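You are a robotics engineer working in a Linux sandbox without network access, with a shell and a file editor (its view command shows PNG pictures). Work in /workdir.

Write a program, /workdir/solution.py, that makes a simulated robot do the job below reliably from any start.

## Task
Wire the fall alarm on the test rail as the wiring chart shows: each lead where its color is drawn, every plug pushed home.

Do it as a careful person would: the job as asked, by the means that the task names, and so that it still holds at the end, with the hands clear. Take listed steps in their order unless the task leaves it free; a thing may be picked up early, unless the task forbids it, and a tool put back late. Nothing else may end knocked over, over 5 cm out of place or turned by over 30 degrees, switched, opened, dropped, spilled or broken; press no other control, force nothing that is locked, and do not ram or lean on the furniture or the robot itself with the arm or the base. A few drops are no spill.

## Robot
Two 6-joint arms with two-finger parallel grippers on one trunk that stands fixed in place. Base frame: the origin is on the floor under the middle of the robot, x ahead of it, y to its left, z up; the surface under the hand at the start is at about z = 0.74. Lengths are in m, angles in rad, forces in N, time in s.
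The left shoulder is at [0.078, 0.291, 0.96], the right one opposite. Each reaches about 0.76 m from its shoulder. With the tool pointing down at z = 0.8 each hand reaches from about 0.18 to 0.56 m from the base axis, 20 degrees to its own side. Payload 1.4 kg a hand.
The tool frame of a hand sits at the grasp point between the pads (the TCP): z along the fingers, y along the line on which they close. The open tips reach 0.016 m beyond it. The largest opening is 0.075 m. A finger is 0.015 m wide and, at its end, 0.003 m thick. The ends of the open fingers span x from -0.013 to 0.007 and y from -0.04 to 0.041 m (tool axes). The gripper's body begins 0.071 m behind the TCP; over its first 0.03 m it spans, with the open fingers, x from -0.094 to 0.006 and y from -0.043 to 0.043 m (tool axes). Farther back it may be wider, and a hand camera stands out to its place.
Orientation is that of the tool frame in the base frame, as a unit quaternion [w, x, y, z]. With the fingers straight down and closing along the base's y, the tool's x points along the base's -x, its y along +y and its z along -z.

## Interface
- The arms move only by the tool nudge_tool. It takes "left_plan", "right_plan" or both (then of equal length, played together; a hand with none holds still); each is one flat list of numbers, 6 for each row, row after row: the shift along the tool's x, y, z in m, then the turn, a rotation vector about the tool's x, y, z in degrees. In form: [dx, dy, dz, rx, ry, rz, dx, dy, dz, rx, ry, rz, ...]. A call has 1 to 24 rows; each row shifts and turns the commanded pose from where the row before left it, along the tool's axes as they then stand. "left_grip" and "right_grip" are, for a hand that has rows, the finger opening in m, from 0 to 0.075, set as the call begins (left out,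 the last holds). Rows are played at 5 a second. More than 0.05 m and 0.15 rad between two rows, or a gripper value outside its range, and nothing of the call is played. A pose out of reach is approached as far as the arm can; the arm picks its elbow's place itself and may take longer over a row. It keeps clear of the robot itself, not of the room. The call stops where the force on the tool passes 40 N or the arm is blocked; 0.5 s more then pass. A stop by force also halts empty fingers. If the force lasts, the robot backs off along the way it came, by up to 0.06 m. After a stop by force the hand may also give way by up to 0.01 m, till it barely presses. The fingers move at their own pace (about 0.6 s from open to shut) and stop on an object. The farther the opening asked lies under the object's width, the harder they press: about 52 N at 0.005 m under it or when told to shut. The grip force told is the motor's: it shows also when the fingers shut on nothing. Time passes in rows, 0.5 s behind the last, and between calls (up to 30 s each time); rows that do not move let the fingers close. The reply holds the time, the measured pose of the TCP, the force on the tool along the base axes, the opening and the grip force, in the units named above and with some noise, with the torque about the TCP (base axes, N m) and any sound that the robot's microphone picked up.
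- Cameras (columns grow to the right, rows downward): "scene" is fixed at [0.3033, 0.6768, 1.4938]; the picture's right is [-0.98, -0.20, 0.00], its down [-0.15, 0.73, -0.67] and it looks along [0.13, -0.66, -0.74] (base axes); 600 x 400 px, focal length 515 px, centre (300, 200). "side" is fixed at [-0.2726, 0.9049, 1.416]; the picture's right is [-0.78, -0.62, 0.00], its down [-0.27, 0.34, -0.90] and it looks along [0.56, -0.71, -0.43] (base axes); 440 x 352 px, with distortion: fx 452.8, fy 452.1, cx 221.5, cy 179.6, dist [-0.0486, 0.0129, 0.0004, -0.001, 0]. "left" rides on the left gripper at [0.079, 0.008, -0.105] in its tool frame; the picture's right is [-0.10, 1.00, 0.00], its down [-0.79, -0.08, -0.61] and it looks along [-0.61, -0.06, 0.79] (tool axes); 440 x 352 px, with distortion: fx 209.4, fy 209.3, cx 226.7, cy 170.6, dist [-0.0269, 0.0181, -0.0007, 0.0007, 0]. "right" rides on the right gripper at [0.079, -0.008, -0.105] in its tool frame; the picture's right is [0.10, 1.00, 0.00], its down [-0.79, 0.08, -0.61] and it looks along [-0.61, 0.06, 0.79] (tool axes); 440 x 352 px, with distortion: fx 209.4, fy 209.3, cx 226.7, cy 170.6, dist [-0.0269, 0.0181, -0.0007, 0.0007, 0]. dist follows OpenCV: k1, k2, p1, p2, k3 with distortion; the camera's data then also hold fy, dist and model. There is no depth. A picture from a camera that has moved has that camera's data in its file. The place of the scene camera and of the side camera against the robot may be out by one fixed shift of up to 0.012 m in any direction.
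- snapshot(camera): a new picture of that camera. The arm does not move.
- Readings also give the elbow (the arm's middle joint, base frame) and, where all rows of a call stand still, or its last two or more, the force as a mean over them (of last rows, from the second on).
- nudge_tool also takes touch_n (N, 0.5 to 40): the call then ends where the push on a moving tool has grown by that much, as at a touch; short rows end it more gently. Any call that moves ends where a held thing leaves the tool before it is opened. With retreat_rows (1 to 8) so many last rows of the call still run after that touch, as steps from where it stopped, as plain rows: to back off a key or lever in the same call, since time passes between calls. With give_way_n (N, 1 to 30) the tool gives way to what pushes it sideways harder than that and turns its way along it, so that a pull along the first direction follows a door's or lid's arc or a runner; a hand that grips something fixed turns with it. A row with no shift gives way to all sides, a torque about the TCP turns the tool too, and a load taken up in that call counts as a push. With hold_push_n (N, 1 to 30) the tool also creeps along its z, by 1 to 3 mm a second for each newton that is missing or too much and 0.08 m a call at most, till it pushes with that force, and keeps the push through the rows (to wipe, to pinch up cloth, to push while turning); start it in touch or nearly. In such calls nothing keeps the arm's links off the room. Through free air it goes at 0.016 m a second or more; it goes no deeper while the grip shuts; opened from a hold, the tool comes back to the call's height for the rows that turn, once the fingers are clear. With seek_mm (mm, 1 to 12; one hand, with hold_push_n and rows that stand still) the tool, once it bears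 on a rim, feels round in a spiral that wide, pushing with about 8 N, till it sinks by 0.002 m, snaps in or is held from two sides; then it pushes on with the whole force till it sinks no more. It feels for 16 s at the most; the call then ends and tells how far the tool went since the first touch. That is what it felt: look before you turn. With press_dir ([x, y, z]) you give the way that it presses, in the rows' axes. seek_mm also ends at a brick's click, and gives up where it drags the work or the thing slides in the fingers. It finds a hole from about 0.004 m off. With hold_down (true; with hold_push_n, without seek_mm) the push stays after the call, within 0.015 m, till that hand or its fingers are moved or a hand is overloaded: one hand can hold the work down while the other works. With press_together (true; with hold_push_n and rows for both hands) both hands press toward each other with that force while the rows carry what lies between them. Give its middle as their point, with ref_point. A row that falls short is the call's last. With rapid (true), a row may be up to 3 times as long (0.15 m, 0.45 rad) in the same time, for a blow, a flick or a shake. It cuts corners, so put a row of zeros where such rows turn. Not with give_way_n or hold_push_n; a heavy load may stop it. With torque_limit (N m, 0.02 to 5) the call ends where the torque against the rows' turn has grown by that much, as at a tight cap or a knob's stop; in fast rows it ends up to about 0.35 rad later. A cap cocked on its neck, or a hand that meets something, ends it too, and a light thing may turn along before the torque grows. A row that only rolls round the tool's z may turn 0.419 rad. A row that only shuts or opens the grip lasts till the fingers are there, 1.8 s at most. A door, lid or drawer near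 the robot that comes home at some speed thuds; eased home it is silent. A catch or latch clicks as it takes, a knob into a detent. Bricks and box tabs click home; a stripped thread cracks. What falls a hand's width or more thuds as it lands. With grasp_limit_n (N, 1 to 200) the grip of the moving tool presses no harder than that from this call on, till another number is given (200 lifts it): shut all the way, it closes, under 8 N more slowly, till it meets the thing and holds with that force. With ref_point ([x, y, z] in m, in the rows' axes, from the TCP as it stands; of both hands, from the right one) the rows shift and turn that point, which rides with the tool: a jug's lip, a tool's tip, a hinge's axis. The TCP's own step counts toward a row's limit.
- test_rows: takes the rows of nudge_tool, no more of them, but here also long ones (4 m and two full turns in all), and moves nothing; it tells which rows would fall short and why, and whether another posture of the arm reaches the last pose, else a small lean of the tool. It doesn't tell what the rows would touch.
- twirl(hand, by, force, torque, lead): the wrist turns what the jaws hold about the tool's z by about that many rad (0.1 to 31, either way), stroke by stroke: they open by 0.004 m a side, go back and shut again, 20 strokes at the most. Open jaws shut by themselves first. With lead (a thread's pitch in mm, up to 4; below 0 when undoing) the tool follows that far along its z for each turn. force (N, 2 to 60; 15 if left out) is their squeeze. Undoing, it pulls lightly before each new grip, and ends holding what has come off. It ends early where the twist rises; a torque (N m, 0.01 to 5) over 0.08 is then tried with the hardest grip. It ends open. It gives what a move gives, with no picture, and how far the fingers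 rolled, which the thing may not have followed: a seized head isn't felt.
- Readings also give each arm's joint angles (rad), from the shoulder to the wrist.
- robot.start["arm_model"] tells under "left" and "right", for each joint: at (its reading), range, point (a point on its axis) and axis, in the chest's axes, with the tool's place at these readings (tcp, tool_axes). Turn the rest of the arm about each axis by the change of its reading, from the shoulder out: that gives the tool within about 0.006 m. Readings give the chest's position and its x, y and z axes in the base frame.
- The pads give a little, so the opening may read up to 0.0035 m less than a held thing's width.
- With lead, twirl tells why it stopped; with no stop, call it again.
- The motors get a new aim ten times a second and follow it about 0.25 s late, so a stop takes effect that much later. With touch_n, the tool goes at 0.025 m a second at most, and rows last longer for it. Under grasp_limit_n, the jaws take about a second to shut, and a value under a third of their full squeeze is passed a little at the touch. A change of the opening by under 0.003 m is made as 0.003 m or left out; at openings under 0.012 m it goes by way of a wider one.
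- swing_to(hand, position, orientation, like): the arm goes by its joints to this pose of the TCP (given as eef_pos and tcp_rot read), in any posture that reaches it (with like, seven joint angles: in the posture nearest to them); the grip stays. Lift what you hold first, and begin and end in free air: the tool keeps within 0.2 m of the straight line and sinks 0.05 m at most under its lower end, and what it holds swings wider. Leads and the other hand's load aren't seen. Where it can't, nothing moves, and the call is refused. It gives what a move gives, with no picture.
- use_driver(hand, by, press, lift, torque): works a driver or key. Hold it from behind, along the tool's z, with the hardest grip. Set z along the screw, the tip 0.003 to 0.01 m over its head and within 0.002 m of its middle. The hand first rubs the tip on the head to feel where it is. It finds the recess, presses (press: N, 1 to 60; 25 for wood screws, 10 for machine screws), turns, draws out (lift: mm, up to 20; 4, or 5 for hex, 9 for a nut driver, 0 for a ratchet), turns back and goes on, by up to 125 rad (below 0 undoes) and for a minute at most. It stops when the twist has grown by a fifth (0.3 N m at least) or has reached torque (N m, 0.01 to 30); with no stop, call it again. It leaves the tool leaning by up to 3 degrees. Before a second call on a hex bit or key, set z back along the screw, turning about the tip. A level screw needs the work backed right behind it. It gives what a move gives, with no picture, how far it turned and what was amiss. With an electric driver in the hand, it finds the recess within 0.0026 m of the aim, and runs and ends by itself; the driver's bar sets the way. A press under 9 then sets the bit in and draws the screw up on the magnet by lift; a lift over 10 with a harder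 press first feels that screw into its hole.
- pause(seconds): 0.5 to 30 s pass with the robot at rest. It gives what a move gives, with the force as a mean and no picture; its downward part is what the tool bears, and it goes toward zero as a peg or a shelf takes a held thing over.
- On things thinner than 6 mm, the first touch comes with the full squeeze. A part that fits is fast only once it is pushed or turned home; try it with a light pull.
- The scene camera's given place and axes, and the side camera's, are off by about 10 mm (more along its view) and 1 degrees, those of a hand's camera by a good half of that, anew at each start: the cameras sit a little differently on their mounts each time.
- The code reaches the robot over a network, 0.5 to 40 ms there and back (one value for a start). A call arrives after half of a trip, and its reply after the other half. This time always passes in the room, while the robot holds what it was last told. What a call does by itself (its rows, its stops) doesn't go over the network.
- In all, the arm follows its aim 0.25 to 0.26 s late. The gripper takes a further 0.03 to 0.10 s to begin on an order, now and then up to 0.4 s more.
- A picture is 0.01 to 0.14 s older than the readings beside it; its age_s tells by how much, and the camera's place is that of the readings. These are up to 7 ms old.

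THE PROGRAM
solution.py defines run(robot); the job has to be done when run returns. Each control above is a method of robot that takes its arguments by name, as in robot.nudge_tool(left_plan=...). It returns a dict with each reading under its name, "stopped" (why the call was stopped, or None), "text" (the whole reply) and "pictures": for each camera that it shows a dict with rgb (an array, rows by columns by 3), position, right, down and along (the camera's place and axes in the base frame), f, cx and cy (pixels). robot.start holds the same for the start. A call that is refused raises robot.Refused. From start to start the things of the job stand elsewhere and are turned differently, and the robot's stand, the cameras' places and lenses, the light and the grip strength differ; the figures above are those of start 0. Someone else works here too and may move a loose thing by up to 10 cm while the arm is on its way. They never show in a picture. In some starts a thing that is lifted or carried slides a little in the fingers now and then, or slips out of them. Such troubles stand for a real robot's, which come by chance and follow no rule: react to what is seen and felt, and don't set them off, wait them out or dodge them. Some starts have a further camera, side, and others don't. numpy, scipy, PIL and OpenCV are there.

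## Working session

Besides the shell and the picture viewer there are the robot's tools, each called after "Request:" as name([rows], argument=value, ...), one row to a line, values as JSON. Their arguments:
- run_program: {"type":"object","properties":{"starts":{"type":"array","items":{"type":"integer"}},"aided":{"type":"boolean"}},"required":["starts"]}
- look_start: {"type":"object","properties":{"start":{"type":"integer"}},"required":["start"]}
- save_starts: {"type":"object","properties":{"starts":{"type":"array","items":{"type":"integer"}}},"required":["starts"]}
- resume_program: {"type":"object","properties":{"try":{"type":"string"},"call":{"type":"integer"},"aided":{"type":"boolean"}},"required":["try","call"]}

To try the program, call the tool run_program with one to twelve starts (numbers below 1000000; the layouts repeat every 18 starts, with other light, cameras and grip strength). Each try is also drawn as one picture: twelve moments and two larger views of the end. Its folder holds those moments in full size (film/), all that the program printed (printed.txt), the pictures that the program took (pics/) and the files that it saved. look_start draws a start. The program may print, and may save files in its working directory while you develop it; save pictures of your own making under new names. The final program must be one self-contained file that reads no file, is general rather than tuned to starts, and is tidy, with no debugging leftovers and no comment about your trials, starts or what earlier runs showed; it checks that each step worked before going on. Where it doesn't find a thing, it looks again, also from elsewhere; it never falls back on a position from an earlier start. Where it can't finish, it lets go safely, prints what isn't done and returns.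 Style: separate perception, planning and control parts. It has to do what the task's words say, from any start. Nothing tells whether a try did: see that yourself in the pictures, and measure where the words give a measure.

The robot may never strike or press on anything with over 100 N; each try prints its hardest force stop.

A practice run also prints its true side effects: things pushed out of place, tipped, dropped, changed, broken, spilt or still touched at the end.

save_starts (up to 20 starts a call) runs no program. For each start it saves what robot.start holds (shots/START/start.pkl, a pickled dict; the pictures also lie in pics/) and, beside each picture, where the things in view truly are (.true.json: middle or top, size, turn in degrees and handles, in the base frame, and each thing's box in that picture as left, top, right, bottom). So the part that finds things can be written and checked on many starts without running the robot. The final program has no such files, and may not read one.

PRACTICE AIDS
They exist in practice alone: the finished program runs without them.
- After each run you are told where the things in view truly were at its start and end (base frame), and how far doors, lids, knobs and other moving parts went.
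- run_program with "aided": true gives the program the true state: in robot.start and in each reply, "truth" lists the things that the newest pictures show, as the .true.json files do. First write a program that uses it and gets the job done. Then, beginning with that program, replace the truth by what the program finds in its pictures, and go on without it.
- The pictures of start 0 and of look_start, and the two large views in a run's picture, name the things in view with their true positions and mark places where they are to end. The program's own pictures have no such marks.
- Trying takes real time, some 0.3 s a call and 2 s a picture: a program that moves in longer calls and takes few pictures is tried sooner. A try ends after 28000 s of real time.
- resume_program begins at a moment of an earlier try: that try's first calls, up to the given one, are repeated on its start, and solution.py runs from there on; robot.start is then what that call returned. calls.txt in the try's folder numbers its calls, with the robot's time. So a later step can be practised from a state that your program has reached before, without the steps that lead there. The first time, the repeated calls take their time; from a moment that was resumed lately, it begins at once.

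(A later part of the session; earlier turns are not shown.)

View /workdir/v/m.png

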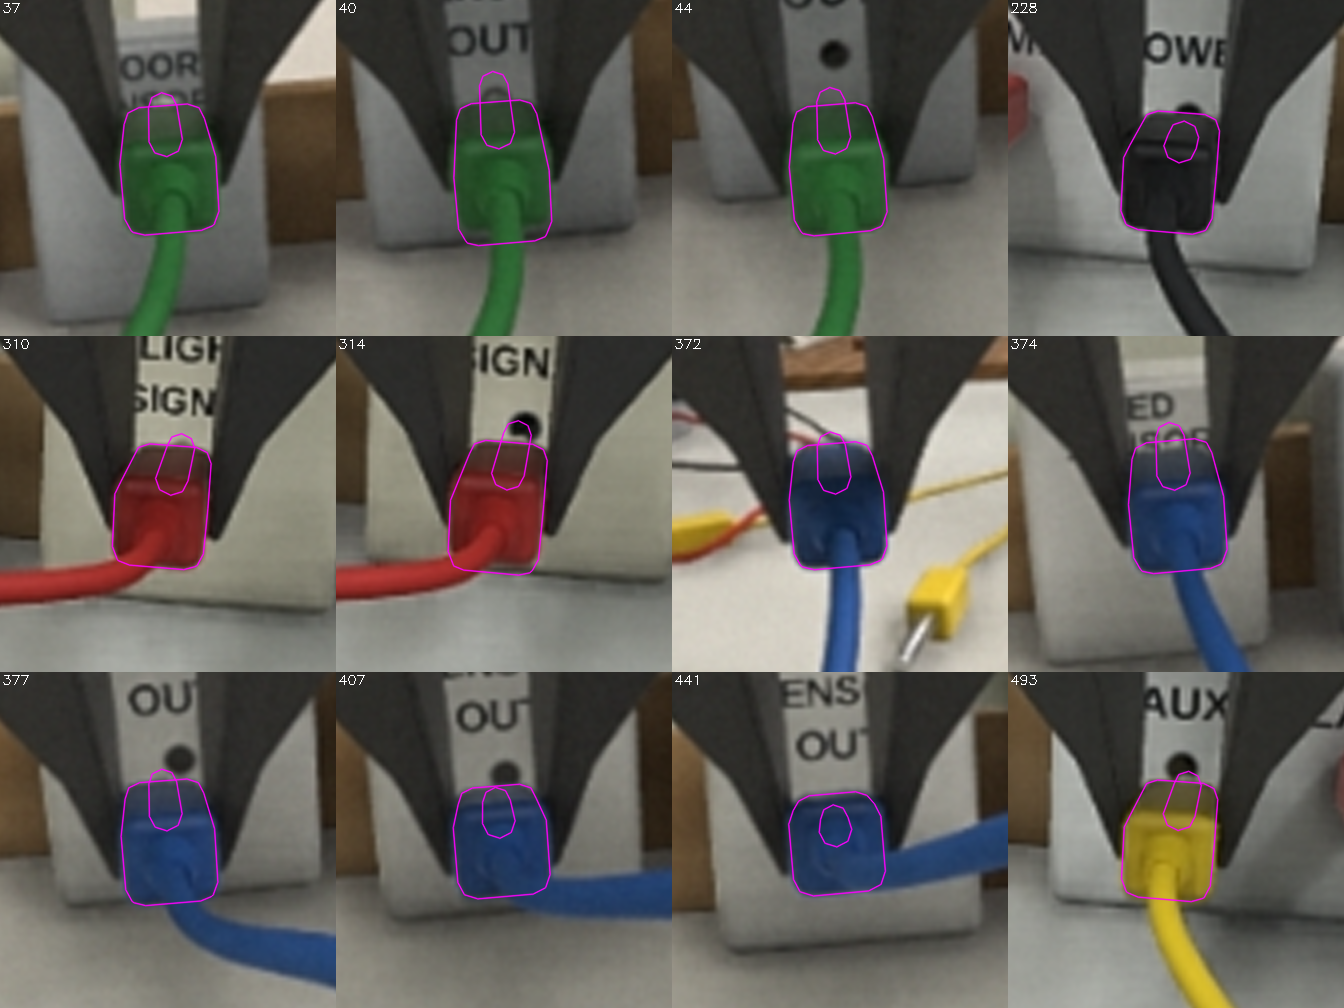

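```bash
cd /workdir; ls; ls src dev runs; wc -l src/*.py; cat dev/build.sh; cat dev/devmain.py; cat dev/rec.py
```

```text
dev
pics
runs
shots
solution.py
src
start0
v
dev:
__pycache__
ba.py
ba2.py
ba3.py
base.py
build.sh
devmain.py
exp.py
fingerfit.py
kerr.py
kfit.py
kfit2.py
lag.py
marks0.py
mont.py
mosaic0.py
rec.py
replay.py
replay8.py
sol.py
state.pkl
t_calib.py
t_dims.py
t_plug.py
t_zoom.py

runs:
002_start0
003_start0
003_start14
003_start3
004_start0
005_start0
006_start0
007_start0
008_start0
008_start1
008_start2
008_start3
008_start4
008_start5
008_start6
008_start7
008_start8
009_start0

src:
p1_geometry.py
p2_perception.py
p3_chart.py
p5_planning.py
p6_control.py
p7_job.py
  263 src/p1_geometry.py
  481 src/p2_perception.py
  121 src/p3_chart.py
  207 src/p5_planning.py
  109 src/p6_control.py
  277 src/p7_job.py
 1458 total
#!/bin/bash
# build.sh [dev|final]: dev -> solution.py with logging; final -> solution.py without
cd /workdir; cat src/p*.py > dev/sol.py
if [ "$1" = dev ]; then cat dev/sol.py dev/devmain.py > solution.py; fi
if [ "$1" = final ]; then grep -v '#DBG$' dev/sol.py | sed 's/except Failure as failure:  #KEEP/except Failure:/' > solution.py; fi
python3 -m pyflakes dev/sol.py 2>/dev/null; python3 -m py_compile dev/sol.py


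# ---- dev only ----
import sys as _sys, traceback as _tb, pickle as _pk
_sys.path.insert(0,'/workdir/dev')
_run=run
def run(robot):
    from rec import Rec
    np.set_printoptions(suppress=True,linewidth=220,precision=1)
    f=open('log.txt','w'); robot=Rec(robot)
    def _log(*a): print('%d'%(len(robot.log)-1),*a,file=f,flush=True)
    globals()['log']=_log
    try: _run(robot)
    except Exception: _tb.print_exc()
    robot.save()
"""dev only: wraps the robot and logs every call (pictures stay in pics/ too)."""
import pickle, time, numpy as np
class Rec:
    def __init__(s,robot):
        s._r=robot; s.start=robot.start; s.Refused=robot.Refused; s.log=[('start',{},robot.start)]
    def __getattr__(s,name):
        f=getattr(s._r,name)
        def g(**kw):
            r=f(**kw); s.log.append((name,kw,r)); return r
        return g
    def save(s): pickle.dump(s.log,open('log.pkl','wb'))
```

```bash
cd /workdir; cat src/p1_geometry.py; cat src/p6_control.py
```

```text
"""Wire the fall alarm on the test rail as its wiring chart shows.

The marks printed on the rail's units serve as a gauge: each picture of a hand camera that shows
some of them tells where that hand really is. Every plug is found on the table, picked up, measured
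in the fingers, lined up with its socket, pushed home and checked.

Parts: known shapes, geometry, perception, planning, control, the job.
"""
import itertools
from collections import Counter
from dataclasses import dataclass

import cv2
import numpy as np
S = np.r_[[1e3] * 3, [57.3] * 3]  #DBG
def log(*a): pass  #DBG

# ======================================================================================
# Known shapes (m)
# ======================================================================================

HANDS = ("left", "right")
TABLE_Z = 0.74

# Rail frame: origin in the middle of the row of sockets, x into the units, y to the left, z up.
SOCKET_HEIGHT = 0.0395
SOCKET_Y = np.array([365, 270, 156, 110, 64, -64, -110, -156, -280, -405]) / 1000
# Units: middle y, width, top.
UNITS = np.array([[365, 70, 52], [270, 70, 52], [110, 156, 82], [-110, 156, 82],
                  [-280, 80, 52], [-405, 90, 52]]) / 1000
# Dark marks on the units' fronts: y, z, half width, half height. The sockets come first.
MARKS = np.vstack([
    [[y, 0, 0.0035, 0.0035] for y in SOCKET_Y],
    np.array([
        [366.0, 41.3, 10.2, 3.8], [365.1, 30.1, 20.7, 3.8], [365.8, 16.3, 11.2, 4.1],
        [269.3, 41.3, 17.6, 3.8], [270.3, 30.0, 20.7, 3.8], [270.8, 16.3, 11.2, 4.1],
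        [156.5, 67.6, 21.0, 6.6], [86.3, 68.2, 41.1, 6.6], [109.6, 43.6, 48.0, 9.2],
        [157.1, 16.1, 11.2, 4.1], [108.8, 16.2, 18.4, 4.1], [65.4, 15.5, 14.8, 4.1],
        [-85.8, 68.1, 44.2, 6.9], [-154.8, 68.4, 20.7, 6.9], [-110.7, 44.0, 33.5, 10.0],
        [-63.6, 15.9, 12.0, 4.1], [-111.2, 16.1, 16.6, 4.1], [-156.7, 16.3, 19.2, 4.1],
        [-279.9, 41.3, 17.1, 4.1], [-279.7, 30.0, 17.1, 4.1], [-278.4, 15.9, 19.7, 4.1],
        [-404.2, 41.4, 26.1, 4.1], [-404.2, 30.1, 16.1, 4.1], [-404.3, 16.2, 13.0, 4.1],
    ]) / 1000])
PRINT_DEPTH = 0.0005            # the print lies this far behind the sockets' mouths
# Where the chart draws the sockets, as shares of the way from the first to the last.
CHART_SPACING = np.array([0, 0.128, 0.277, 0.337, 0.398, 0.560, 0.620, 0.680, 0.842, 1])

# Plug frame: origin in the middle of the body, x along the pin.
BODY_LENGTH, BODY_WIDTH, BODY_EDGE = 0.032, 0.015, 0.003
TAIL_LENGTH, TAIL_RADII = 0.010, (0.005, 0.0023)
PIN_RADIUS = 0.0032
PIN_LENGTH = {"blue": 0.030, "green": 0.030, "yellow": 0.030, "red": 0.030, "black": 0.010}
HUES = {"blue": (45, 100, 190), "green": (45, 135, 60), "yellow": (230, 195, 40), "red": (200, 40, 38)}

# Sections of a finger in the tool frame: z, near x, far x, thickness.
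FINGER = np.array([[16, 6.0, -6, 2.7], [-8, 6.4, -24, 6.9], [-43, 6.7, -51, 21], [-56, 6.8, -90, 25.5]]) / 1000
FINGER_TIP = np.array([0, 0, 0.016])
WIDE_OPEN = 0.075


# ======================================================================================
# Geometry
# ======================================================================================

def turn(vector):
    """Rotation matrix of a rotation vector."""
    return cv2.Rodrigues(np.asarray(vector, float))[0]


def turn_vector(rotation):
    """Rotation vector of a rotation matrix."""
    axis = (rotation - rotation.T)[[2, 0, 1], [1, 2, 0]] / 2
    sine, cosine = np.linalg.norm(axis), (np.trace(rotation) - 1) / 2
    if sine > 1e-6:
        return axis * np.arctan2(sine, cosine) / sine
    return axis if cosine > 0 else cv2.Rodrigues(rotation)[0].ravel()


def pose(rotation=None, position=(0, 0, 0)):
    matrix = np.eye(4)
    if rotation is not None:
        matrix[:3, :3] = rotation
    matrix[:3, 3] = position
    return matrix


def shift(*position):
    return pose(None, position)


def spin(x=0.0, y=0.0, z=0.0):
    """Pose turned about z, then the new y, then the new x (degrees)."""
    x, y, z = np.radians([x, y, z])
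    return pose(turn([0, 0, z]) @ turn([0, y, 0]) @ turn([x, 0, 0]))


def step(six):
    """Pose of a shift and a rotation vector."""
    return pose(turn(six[3:]), six[:3])


def inverse(matrix):
    return pose(matrix[:3, :3].T, -matrix[:3, :3].T @ matrix[:3, 3])


def difference(start, end):
    """The step, in the axes of start, that leads from start to end."""
    change = inverse(start) @ end
    return np.r_[change[:3, 3], turn_vector(change[:3, :3])]


def place(matrix, points):
    return np.asarray(points) @ matrix[:3, :3].T + matrix[:3, 3]


def distance(first, second):
    return np.linalg.norm(first[:3, 3] - second[:3, 3])


def heading(matrix):
    """Direction of the x axis on the table, in degrees."""
    return np.degrees(np.arctan2(matrix[1, 0], matrix[0, 0]))


def upright(matrix):
    """The same place and x axis, with the y axis level."""
    return shift(*matrix[:3, 3]) @ spin(z=heading(matrix), y=-np.degrees(np.arcsin(matrix[2, 0])))


def wrap(degrees):
    return (degrees + 180) % 360 - 180


def squared_up(columns):
    left, _, right = np.linalg.svd(np.array(columns, float).T)
    return left @ right


def quaternion_turn(quaternion):
    w, vector = quaternion[0], np.array(quaternion[1:], float)
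    sine = np.linalg.norm(vector)
    return turn(vector * 2 * np.arctan2(sine, w) / max(sine, 1e-12))


def jacobian(function, x, value, size=1e-5):
    return np.array([(function(x + size * unit) - value) / size for unit in np.eye(len(x))]).T


def fit(residuals, start, mean, covariance, rounds=6, outlier=2.0):
    """Robust least squares under a Gaussian prior; gives the estimate and its covariance."""
    x, prior = np.array(start, float), np.linalg.inv(covariance)
    for _ in range(rounds):
        value = residuals(x)
        slope = jacobian(residuals, x, value)
        weighted = slope.T / (1 + (value / outlier) ** 2)
        covariance = np.linalg.inv(weighted @ slope + prior)
        change = covariance @ (weighted @ value + prior @ (x - mean))
        x -= change
        if np.abs(change).max() < 2e-5:
            break
    return x, covariance


class Chain:
    """Kinematics of one arm, as its motors tell them."""

    JOINTS = [0, 1, 3, 4, 5, 6]
    LINK_MASSES = np.array([1.2, 1.0, 0.45, 0.4, 0.75])

    def __init__(self, start, hand):
        model = start["arm_model"][hand]
        chest = pose(squared_up(start["chest axes"]), start["chest position"])
        self.zero = np.array(model["at"])[self.JOINTS]
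        self.low, self.high = np.array(model["range"])[self.JOINTS].T
        self.points = place(chest, np.array(model["point"])[self.JOINTS])
        axes = np.array(model["axis"])[self.JOINTS] @ chest[:3, :3].T
        self.axes = axes / np.linalg.norm(axes, axis=1, keepdims=True)
        self.tool = chest @ pose(squared_up(model["tool_axes"]), model["tcp"])

    def walk(self, joints):
        """Tool pose, and a point and the direction of each joint's axis."""
        rotation, origin = np.eye(3), np.zeros(3)
        points, axes = np.empty((6, 3)), np.empty((6, 3))
        for i, angle in enumerate(joints - self.zero):
            points[i], axes[i] = rotation @ self.points[i] + origin, rotation @ self.axes[i]
            rotation = rotation @ turn(self.axes[i] * angle)
            origin = points[i] - rotation @ self.points[i]
        return pose(rotation, origin) @ self.tool, points, axes

    def forward(self, joints):
        return self.walk(joints)[0]

    def slopes(self, joints):
        """Tool pose and its Jacobian in base axes."""
        tool, points, axes = self.walk(joints)
        return tool, np.vstack([np.cross(axes, tool[:3, 3] - points).T, axes.T])

    def solve(self, goal, joints, margin=0.0):
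        """Joint angles for a tool pose, sought from the given ones, and whether they reach it."""
        scale = np.array([1, 1, 1, 0.2, 0.2, 0.2])
        for _ in range(25):
            tool, slope = self.slopes(joints)
            error = scale * np.r_[goal[:3, 3] - tool[:3, 3], turn_vector(goal[:3, :3] @ tool[:3, :3].T)]
            if np.linalg.norm(error) < 2e-5:
                break
            slope *= scale[:, None]
            change = np.linalg.solve(slope.T @ slope + 2e-5 * np.eye(6), slope.T @ error)
            change *= min(1.0, 0.5 / np.abs(change).max())
            before, joints = joints, np.clip(joints + change, self.low + margin, self.high - margin)
            if np.abs(joints - before).max() < 1e-4:
                break
        return joints, np.linalg.norm(error) < 5e-4

    def weight_torques(self, joints):
        tool, points, axes = self.walk(joints)
        middles = np.array([(points[1] + points[2]) / 2, (points[2] + points[3]) / 2, points[4], points[5],
                            place(tool, [-0.035, 0, -0.11])])
        levers = np.array([self.LINK_MASSES[max(i - 1, 0):] @ (middles[max(i - 1, 0):] - points[i])
                           for i in range(6)])
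        return 9.81 * (axes[:, 1] * levers[:, 0] - axes[:, 0] * levers[:, 1])


def ring(x, radius, count=8):
    angles = np.arange(count) * 2 * np.pi / count
    return np.c_[np.full(count, x), radius * np.cos(angles), radius * np.sin(angles)]


def corners(low, high):
    return np.array(list(itertools.product(*zip(low, high))), float)


def plug_parts():
    """The coloured parts of a plug, each as the corners of a convex solid: body and tail."""
    half = np.array([BODY_LENGTH, BODY_WIDTH, BODY_WIDTH]) / 2
    outward = corners([0, 0, 0], [1, 1, 1])[1:]
    reaches = half - BODY_EDGE + BODY_EDGE * outward / np.linalg.norm(outward, axis=1, keepdims=True)
    body = np.vstack([corners(-reach, reach) for reach in reaches])
    tail = np.vstack([ring(-half[0], TAIL_RADII[0]), ring(-half[0] - TAIL_LENGTH, TAIL_RADII[1])])
    return [body, tail]


def pin_part(colour):
    return np.vstack([ring(BODY_LENGTH / 2 + x, PIN_RADIUS) for x in (0, PIN_LENGTH[colour])])


def finger_parts(opening, sides=(1, -1)):
    """The fingers as convex solids in the tool frame."""
    parts = []
    for side in sides:
        inner = opening / 2
        sections = [np.array([[near, side * inner, z], [far, side * inner, z],
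                              [near, side * (inner + thick), z], [far, side * (inner + min(thick, 0.004)), z]])
                    for z, near, far, thick in FINGER]
        parts += [np.vstack(pair) for pair in zip(sections, sections[1:])]
    return parts


def palm_parts(opening):
    """What lies behind the fingers: their feet, the slide and the motor."""
    reach = opening / 2 + 0.03
    return [corners([-0.094, -reach, -0.072], [0.010, reach, -0.052]),
            corners([-0.098, -0.046, -0.092], [0.012, 0.046, -0.056]),
            corners([-0.098, -0.035, -0.20], [-0.008, 0.035, -0.09])]


# ======================================================================================
# Control
# ======================================================================================

class Arm:
    """Moves one arm along joint paths and makes up for the friction of its soft joints."""

    SLACK = np.radians([0.15, 0.85, 0.6, 0.85, 0.6, 0.55])     # how far each joint trails its command
    FINE = np.radians([0.03, 0.04, 0.05, 0.08, 0.1, 0.15])    # smaller errors of a joint are left alone
    JERK = np.radians([0.05, 0.12, 0.12, 0.17, 0.2, 0.25])    # how far a sticking joint may miss a small step
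    STIFFNESS = np.array([80, 80, 80, 10, 10, 10])            # N m / rad
    MAX_ROWS = 24

    def __init__(self, robot, hand, calibration):
        self.robot, self.hand, self.calibration = robot, hand, calibration
        self.chain = calibration.chains[hand]
        self.side = np.zeros(6)         # the way each joint was last driven
        self.snapped = False            # whether a catch has been heard to take
        self.read(robot.start)

    def read(self, reply):
        joints = np.array(reply[f"{self.hand}_joint angles"])[Chain.JOINTS]
        tool, slope = self.chain.slopes(joints)
        slope, rounding = slope[:3], np.array(reply[f"{self.hand}_eef_pos"]) - tool[:3, 3]
        self.joints = joints + slope.T @ np.linalg.solve(slope @ slope.T + 0.04 * np.eye(3), rounding)
        self.width = reply[f"{self.hand}_grip_width"]
        self.force = np.array(reply.get(f"{self.hand}_mean force", reply[f"{self.hand}_wrist_force"]))
        self.reply = reply

    def tool(self):
        return self.calibration.tool(self.hand, self.joints)

    def joints_for(self, tool):
        return self.calibration.joints_for(self.hand, tool, self.joints)[0]

    def command(self):
        """The joints' present command, as far as the readings tell it."""
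        return self.joints + self.SLACK * self.side

    def rows(self, start, end, pace):
        """The rows that lead the command from one set of joint angles to another."""
        for count in itertools.count(1):
            poses = [self.chain.forward(start + (end - start) * i / count) for i in range(count + 1)]
            rows = np.array([difference(a, b) for a, b in zip(poses, poses[1:])])
            if np.linalg.norm(rows[:, :3], axis=1).max() < pace and np.linalg.norm(rows[:, 3:], axis=1).max() < 0.14:
                return list(rows)

    def play(self, commands, pace=0.04, still=1, opening=None):
        """Lead the command through these joint angles, the first being where it stands. False if stopped."""
        rows = [row for pair in zip(commands, commands[1:]) for row in self.rows(*pair, pace)] + [np.zeros(6)] * still
        grip = {} if opening is None else {f"{self.hand}_grip": float(opening)}
        for first in range(0, len(rows), self.MAX_ROWS):
            plan = np.array(rows[first:first + self.MAX_ROWS]) * np.repeat([1, 180 / np.pi], 3)
            self.read(self.robot.nudge_tool(**{f"{self.hand}_plan": plan.ravel().tolist()}, **grip))
            self.snapped |= any(sound in str(self.reply.get("heard")) for sound in ("snap", "click"))
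            if self.reply.get("heard"): log("   heard", self.reply["heard"])  #DBG
            if self.reply["stopped"]:
                log("   STOP", self.hand, self.reply["stopped"], self.force)  #DBG
                self.side = np.zeros(6)
                return False
        return True

    def follow(self, path, **options):
        """Bring the joints along a path of joint angles. False if stopped."""
        commands, aim = [self.command()], self.joints
        for joints in path:
            moves = np.abs(joints - aim) > self.FINE
            self.side = np.where(moves, np.sign(joints - aim), self.side)
            aim = np.where(moves, joints, aim)
            commands.append(aim + self.SLACK * self.side)
        return self.play(commands, **options)

    def line(self, goal, start=None):
        """Joint path of a straight move of the true tool."""
        start = self.tool() if start is None else start
        span = difference(start, goal)
        count = int(np.ceil(max(np.linalg.norm(span[:3]) / 0.025, np.linalg.norm(span[3:]) / 0.1, 1e-9)))
        path = [self.joints]
        for i in range(count):
            path.append(self.calibration.joints_for(self.hand, start @ step(span * (i + 1) / count), path[-1])[0])
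        return path[1:]

    def small_step(self, goal, point, tolerances):
        """Joint angles that best bring a frame on the tool to its goal, sparing joints that would jerk."""
        frame = self.tool() @ point
        _, points, axes = self.chain.walk(self.joints)
        slope = np.vstack([np.cross(axes, frame[:3, 3] - points) @ frame[:3, :3], axes @ frame[:3, :3]]).reshape(2, 6, 3)
        slope = np.hstack(slope).T / tolerances[:, None]
        error = difference(frame, goal) / tolerances
        best = error @ error, np.zeros(6)
        for used in map(np.array, itertools.product((False, True), repeat=6)):
            change = np.linalg.pinv(slope * used) @ error
            jerk = self.JERK * used * np.where(change * self.side > 0, 1, 2)
            cost = ((slope @ change - error) ** 2).sum() + ((slope * jerk) ** 2).sum()
            best = min(best, (cost, change), key=lambda entry: entry[0])
        return self.joints + best[1]

    def bracing(self, joints, point, force):
        """How far the joints' command must lead for the tool to press with this force at a point."""
        tool, points, axes = self.chain.walk(joints)
        return np.cross(axes, place(tool, point) - points) @ force / self.STIFFNESS

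    def grip(self, opening):
        return self.play([self.command()], still=2, opening=opening)

    def picture(self):
        return View(self.hand, self.robot.snapshot(camera=self.hand)["pictures"][self.hand], self.joints, self.width)
```

```bash
cd /workdir; cat src/p7_job.py
```

```text
# ======================================================================================
# The job
# ======================================================================================

class Failure(Exception):
    """A step did not work; the text says why."""


class Job:
    """Finds the rail, the chart and the plugs, and then joins one plug after the other to its socket."""

    SIDE = {"left": 1, "right": -1}
    PARKED = (0.27, 0.42, 1.0, 0)
    # Places of the TCP (x, y to the hand's own side, z, tilt) from which the table and the rail are seen.
    LOOKOUTS = [(0.34, 0.15, 0.93, 25), (0.34, 0.04, 0.93, 25), (0.29, 0.10, 0.92, 0),
                (0.29, 0.33, 0.92, 0), (0.34, 0.32, 0.93, 25)]
    WIDE_SEARCH = dict(reach=(0.14, 0.04), depths=np.arange(-0.07, 0.071, 0.01), rolls=(-4, -2, 0, 2, 4),
                       yaws=(-8, -4, 0, 4, 8))
    NARROW_SEARCH = dict(reach=(0.02, 0.02), depths=(-0.01, 0, 0.01), rolls=(-1.5, 0, 1.5), yaws=(0,))
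    # Where the pin aims, beside and above the socket's middle, on each try.
    AIMS = np.array([[0, 0], [0, 0], [0, 2], [0, -2], [2, 0], [-2, 0]]) / 1000

    def __init__(self, robot):
        self.calibration = Calibration(robot.start, {hand: Chain(robot.start, hand) for hand in HANDS})
        self.arms = {hand: Arm(robot, hand, self.calibration) for hand in HANDS}
        self.bench = Bench(self.calibration)
        self.planner = Planner(self.calibration, self.bench)
        self.wiring = None
        self.parked = set()
        self.setbacks = Counter()

    # ---- moving and looking ----

    def lookout(self, hand, x, y, z, tilt):
        return hand_pose([x, self.SIDE[hand] * y, z], tilt=tilt)

    def travel(self, arm, goal, held=None, opening=None):
        """Go to a tool pose through free air."""
        points = hand_points(max(arm.width, opening or 0))
        if held:
            points = np.vstack([points, place(held.pose, plug_points(held.colour))])
        for _ in range(2):
            if arm.follow(self.planner.route(arm.hand, arm.joints, goal, points), opening=opening):
                return
        raise Failure(f"the {arm.hand} arm is blocked")

    def park(self, hand):
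        if hand not in self.parked:
            self.travel(self.arms[hand], self.lookout(hand, *self.PARKED))
            self.parked.add(hand)

    def use(self, hand):
        """The arm of this hand, with the other one out of its way."""
        self.park(HANDS[1 - HANDS.index(hand)])
        self.parked.discard(hand)
        return self.arms[hand]

    def look(self, arm, held=None):
        view, blockers = arm.picture(), self.bench.blockers()
        if held:
            blockers.append((plug_parts() + [pin_part(held.colour)], arm.tool() @ held.pose))
        before = arm.tool()  #DBG
        self.calibration.locate(view, blockers)
        log("   look", arm.hand, len(view.marks), difference(before, arm.tool()) * S)  #DBG
        return view

    # ---- getting to know the bench ----

    def survey(self):
        """Gauge both arms on the rail, read the chart and find the plugs."""
        views = []
        for hand in HANDS:
            arm, own = self.use(hand), []
            for lookout in self.LOOKOUTS:
                arm.follow(arm.line(self.lookout(hand, *lookout)), opening=WIDE_OPEN)
                own.append(arm.picture())
            self.calibration.find_mount(own)
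            located = 0
            for view in sorted(own, key=lambda view: -view.read_pose[0, 2]):
                search = (self.WIDE_SEARCH, self.NARROW_SEARCH, self.NARROW_SEARCH, None)[min(located, 3)]
                located += self.calibration.locate(view, search=search)
            log("survey", hand, [len(view.marks) for view in own], self.calibration.state[:4] * 1000)  #DBG
            if located < 2:
                raise Failure(f"the {hand} hand's camera does not find the rail")
            self.wiring = self.wiring or self.find_wiring(arm)
            views += own
        if not self.wiring:
            raise Failure("the wiring chart cannot be read")
        for view in views:
            self.calibration.settle(view)
            self.bench.note(view)

    def find_wiring(self, arm):
        rail = self.calibration.rail()
        for y, z, tilt in ((0.12, 1.02, 46), (0.03, 1.0, 52), (0.2, 1.04, 42)):
            self.travel(arm, self.lookout(arm.hand, rail[0, 3] - 0.08, y, z, tilt))
            wiring = read_chart(self.look(arm), rail)
            log("chart", wiring)  #DBG
            if wiring:
                return wiring
        return None

    def search_table(self):
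        """Look over the table until a plug that is still to be joined shows."""
        for hand in sorted(HANDS, key=lambda hand: hand in self.parked):
            for lookout in self.LOOKOUTS:
                arm = self.use(hand)
                self.travel(arm, self.lookout(hand, *lookout), opening=WIDE_OPEN)
                self.bench.note(self.look(arm))
                if self.planner.next_job(self.wiring, self.setbacks):
                    return

    # ---- picking up and laying down ----

    def pick_up(self, plug, grip):
        """Take a lying plug and lift it; gives it in the tool frame."""
        arm, views = self.use(grip.hand), []
        self.travel(arm, grip.tool(plug.pose, PICK_OPENING, HOVER), opening=PICK_OPENING)
        views.append(self.look(arm))
        self.bench.note(views[0])
        planned, plug = plug, self.bench.nearest(plug, 0.015)
        if plug is None or abs(wrap(heading(plug.pose) - heading(planned.pose))) > 12:
            raise Failure("the plug is no longer where it was")
        guess = plug
        for height, pace in ((0.02, 0.01), (0, 0.004), (None, None)):
            for view in views:
                self.calibration.settle(view)
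            plug = fit_edges(views, guess, [0.004, 0.004, 0.003 if len(views) > 1 else 0, 0.03, 0.02, 0.1])
            goal = grip.tool(plug.pose, PICK_OPENING)
            log("   lying", difference(guess.pose, plug.pose) * S, "z %.1f misfit %.2f" % ((plug.pose[2, 3] - LYING_Z) * 1e3, plug.misfit), "hand off", (inverse(plug.pose) @ arm.tool() - inverse(plug.pose) @ goal)[:3, 3] * 1e3)  #DBG
            if height is not None:
                arm.follow(arm.line(grip.tool(plug.pose, PICK_OPENING, height)), pace=pace)
                views.append(self.look(arm))
        closed = grip.tool(plug.pose, BODY_WIDTH)
        if arm.tool()[2, 3] > closed[2, 3] + 0.0015:
            arm.follow(arm.line(shift(0, 0, max(closed[2, 3] - arm.tool()[2, 3], -0.004)) @ arm.tool()), still=0)
        held = Plug(plug.colour, between_pads(inverse(arm.tool()) @ plug.pose))
        arm.grip(0)
        self.bench.forget(plug)
        log("   closed %.4f" % arm.width, held.pose[:3, 3] * 1e3)  #DBG
        if not self.holds(arm):
            arm.grip(PICK_OPENING)
            arm.follow(arm.line(grip.tool(plug.pose, PICK_OPENING, HOVER)))
            self.bench.note(self.look(arm))
            raise Failure("the fingers did not close on the plug")
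        arm.follow(arm.line(grip.tool(plug.pose, PICK_OPENING, CARRY_Z - LYING_Z)), pace=0.02)
        return self.check_held(arm, held)

    @staticmethod
    def holds(arm):
        return BODY_WIDTH - 0.003 < arm.width < BODY_WIDTH + 0.0015

    def check_held(self, arm, held):
        """Measure the plug in the fingers anew."""
        view = self.look(arm, held)
        if not self.holds(arm):
            raise Failure("the plug has slipped out")
        measured = measure_held(view, held)
        log("   held", difference(held.pose, measured.pose) * S, "misfit %.2f width %.4f" % (measured.misfit, arm.width))  #DBG
        return measured

    def lay_down(self, arm, held, origin, taker):
        """Put the plug where the taker can pick it up well."""
        rest = self.planner.resting_place(origin, arm.hand, held.pose, taker)
        if rest is None:
            rest = origin.pose
        log("  lay down at", place(inverse(self.calibration.rail()), rest[:3, 3]) * 1e3, heading(rest))  #DBG
        self.travel(arm, shift(0, 0, CARRY_Z - LYING_Z) @ rest @ inverse(held.pose), held)
        held = self.check_held(arm, held)
        tool = rest @ inverse(held.pose)
        lowest = place(tool, hand_points(PICK_OPENING))[:, 2].min()
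        tool = shift(0, 0, max(TABLE_Z + 0.002 - lowest, 0.001)) @ tool
        arm.follow(arm.line(shift(0, 0, 0.015) @ tool), pace=0.015, still=0)
        arm.follow(arm.line(tool), pace=0.004)
        arm.grip(PICK_OPENING)
        arm.follow(arm.line(shift(0, 0, HOVER + 0.015) @ tool), pace=0.02)
        self.bench.lying.append(Plug(held.colour, rest, 0.1, 0.2))
        self.bench.note(self.look(arm))

    # ---- plugging in ----

    def plug_in(self, arm, held, socket):
        """Carry the plug to its socket, push it home and let go."""
        for attempt, aim in enumerate(self.AIMS):
            def mouth(depth):
                return self.bench.socket(socket) @ shift(depth, *aim)

            if attempt == 0:
                above = shift(0, 0, CARRY_Z - mouth(0)[2, 3]) @ mouth(-RUN_IN)
                self.travel(arm, above @ inverse(tip_of(held)), held)
                held = self.check_held(arm, held)
            arm.follow(arm.line(mouth(-RUN_IN) @ inverse(tip_of(held))), pace=0.02, still=0)
            arm.follow(arm.line(mouth(-0.028) @ inverse(tip_of(held))), pace=0.012)
            log("   at -28", difference(mouth(0), arm.tool() @ tip_of(held)) * S)  #DBG
            for depth, look in ((-0.021, True), (-0.015, False), (-0.010, False), (-0.006, True), (-0.003, False)):
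                if look:
                    held = self.check_held(arm, held)
                tolerances = np.r_[0.003, 0.0007, 0.0007, np.radians([3, 1, 1])]
                arm.follow([arm.small_step(mouth(depth), tip_of(held), tolerances)], still=0)
                log("   at", depth, difference(mouth(0), arm.tool() @ tip_of(held)) * S, arm.side)  #DBG
            if self.push(arm, held, mouth):
                break
            self.check_held(arm, held)  #DBG
        else:
            raise Failure("the plug does not go in")
        self.check_held(arm, held)  #DBG
        self.bench.seated[socket] = held.colour
        arm.grip(PICK_OPENING)
        arm.follow(arm.line(shift(-0.012, 0, 0.045) @ arm.tool()), pace=0.02)
        self.bench.note(self.look(arm))

    def push(self, arm, held, mouth):
        """Feed the pin in, pressing harder whenever it stalls. True once the plug has snapped home."""
        tip, direction = tip_of(held), mouth(0)[:3, 0]
        command = arm.command()
        lag, force, arm.snapped = command - arm.joints, 0, False
        depth = difference(mouth(0), arm.tool() @ tip)[0]
        while force < 40 and not arm.snapped:
            joints = arm.joints_for(mouth(depth + 0.003) @ inverse(tip))
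            peak, steady = (joints + lag + arm.bracing(joints, held.pose[:3, 3], direction * newtons)
                            for newtons in (force, min(force, 9)))
            moved = arm.play([command, peak] + ([peak, peak, steady] if force > 9 else []))
            command = steady if moved else arm.joints
            before, depth = depth, difference(mouth(0), arm.tool() @ tip)[0]
            log("   push", force, difference(mouth(0), arm.tool() @ tip) * S, arm.force)  #DBG
            if depth - before < 0.0012:
                force += 3
            if force > 12 and depth < 0.003:
                break
        arm.play([command, arm.command()])
        return arm.snapped

    # ---- the whole ----

    def join(self, plug, socket):
        """One step toward getting this plug into this socket."""
        hands = self.planner.plugging_hands(socket)
        grip = self.planner.choose_grip(plug, hands)
        log("JOIN", plug.colour, socket, place(inverse(self.calibration.rail()), plug.pose[:3, 3]) * 1e3, "%.0f" % heading(plug.pose), grip, "t=%.0f" % max(arm.reply["clock"] for arm in self.arms.values()))  #DBG
        if grip is None:
            self.bench.forget(plug)
            raise Failure("the plug is out of reach")
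        held, arm = self.pick_up(plug, grip), self.arms[grip.hand]
        if grip.hand in hands and self.planner.can_push(grip.hand, held, socket):
            self.plug_in(arm, held, socket)
        else:
            self.lay_down(arm, held, plug, hands[0])

    def work(self):
        self.survey()
        for _ in range(30):
            if len(self.bench.seated) == len(SOCKET_Y):
                break
            if not self.planner.next_job(self.wiring, self.setbacks):
                self.search_table()
            job = self.planner.next_job(self.wiring, self.setbacks)
            if job is None:
                raise Failure("a plug cannot be found")
            try:
                self.join(*job)
            except Failure as failure:
                log("FAILURE", failure)  #DBG
                self.setbacks[job[0].colour] += 1
                self.arms[HANDS[0] if HANDS[1] in self.parked else HANDS[1]].grip(PICK_OPENING)


def run(robot):
    job = Job(robot)
    try:
        job.work()
    except Failure as failure:
        print("Not done:", failure)
    for hand in HANDS:
        job.park(hand)
    print("seated", sorted(job.bench.seated), dict(job.setbacks), "t=%.0f" % max(arm.reply["clock"] for arm in job.arms.values()))  #DBG
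```

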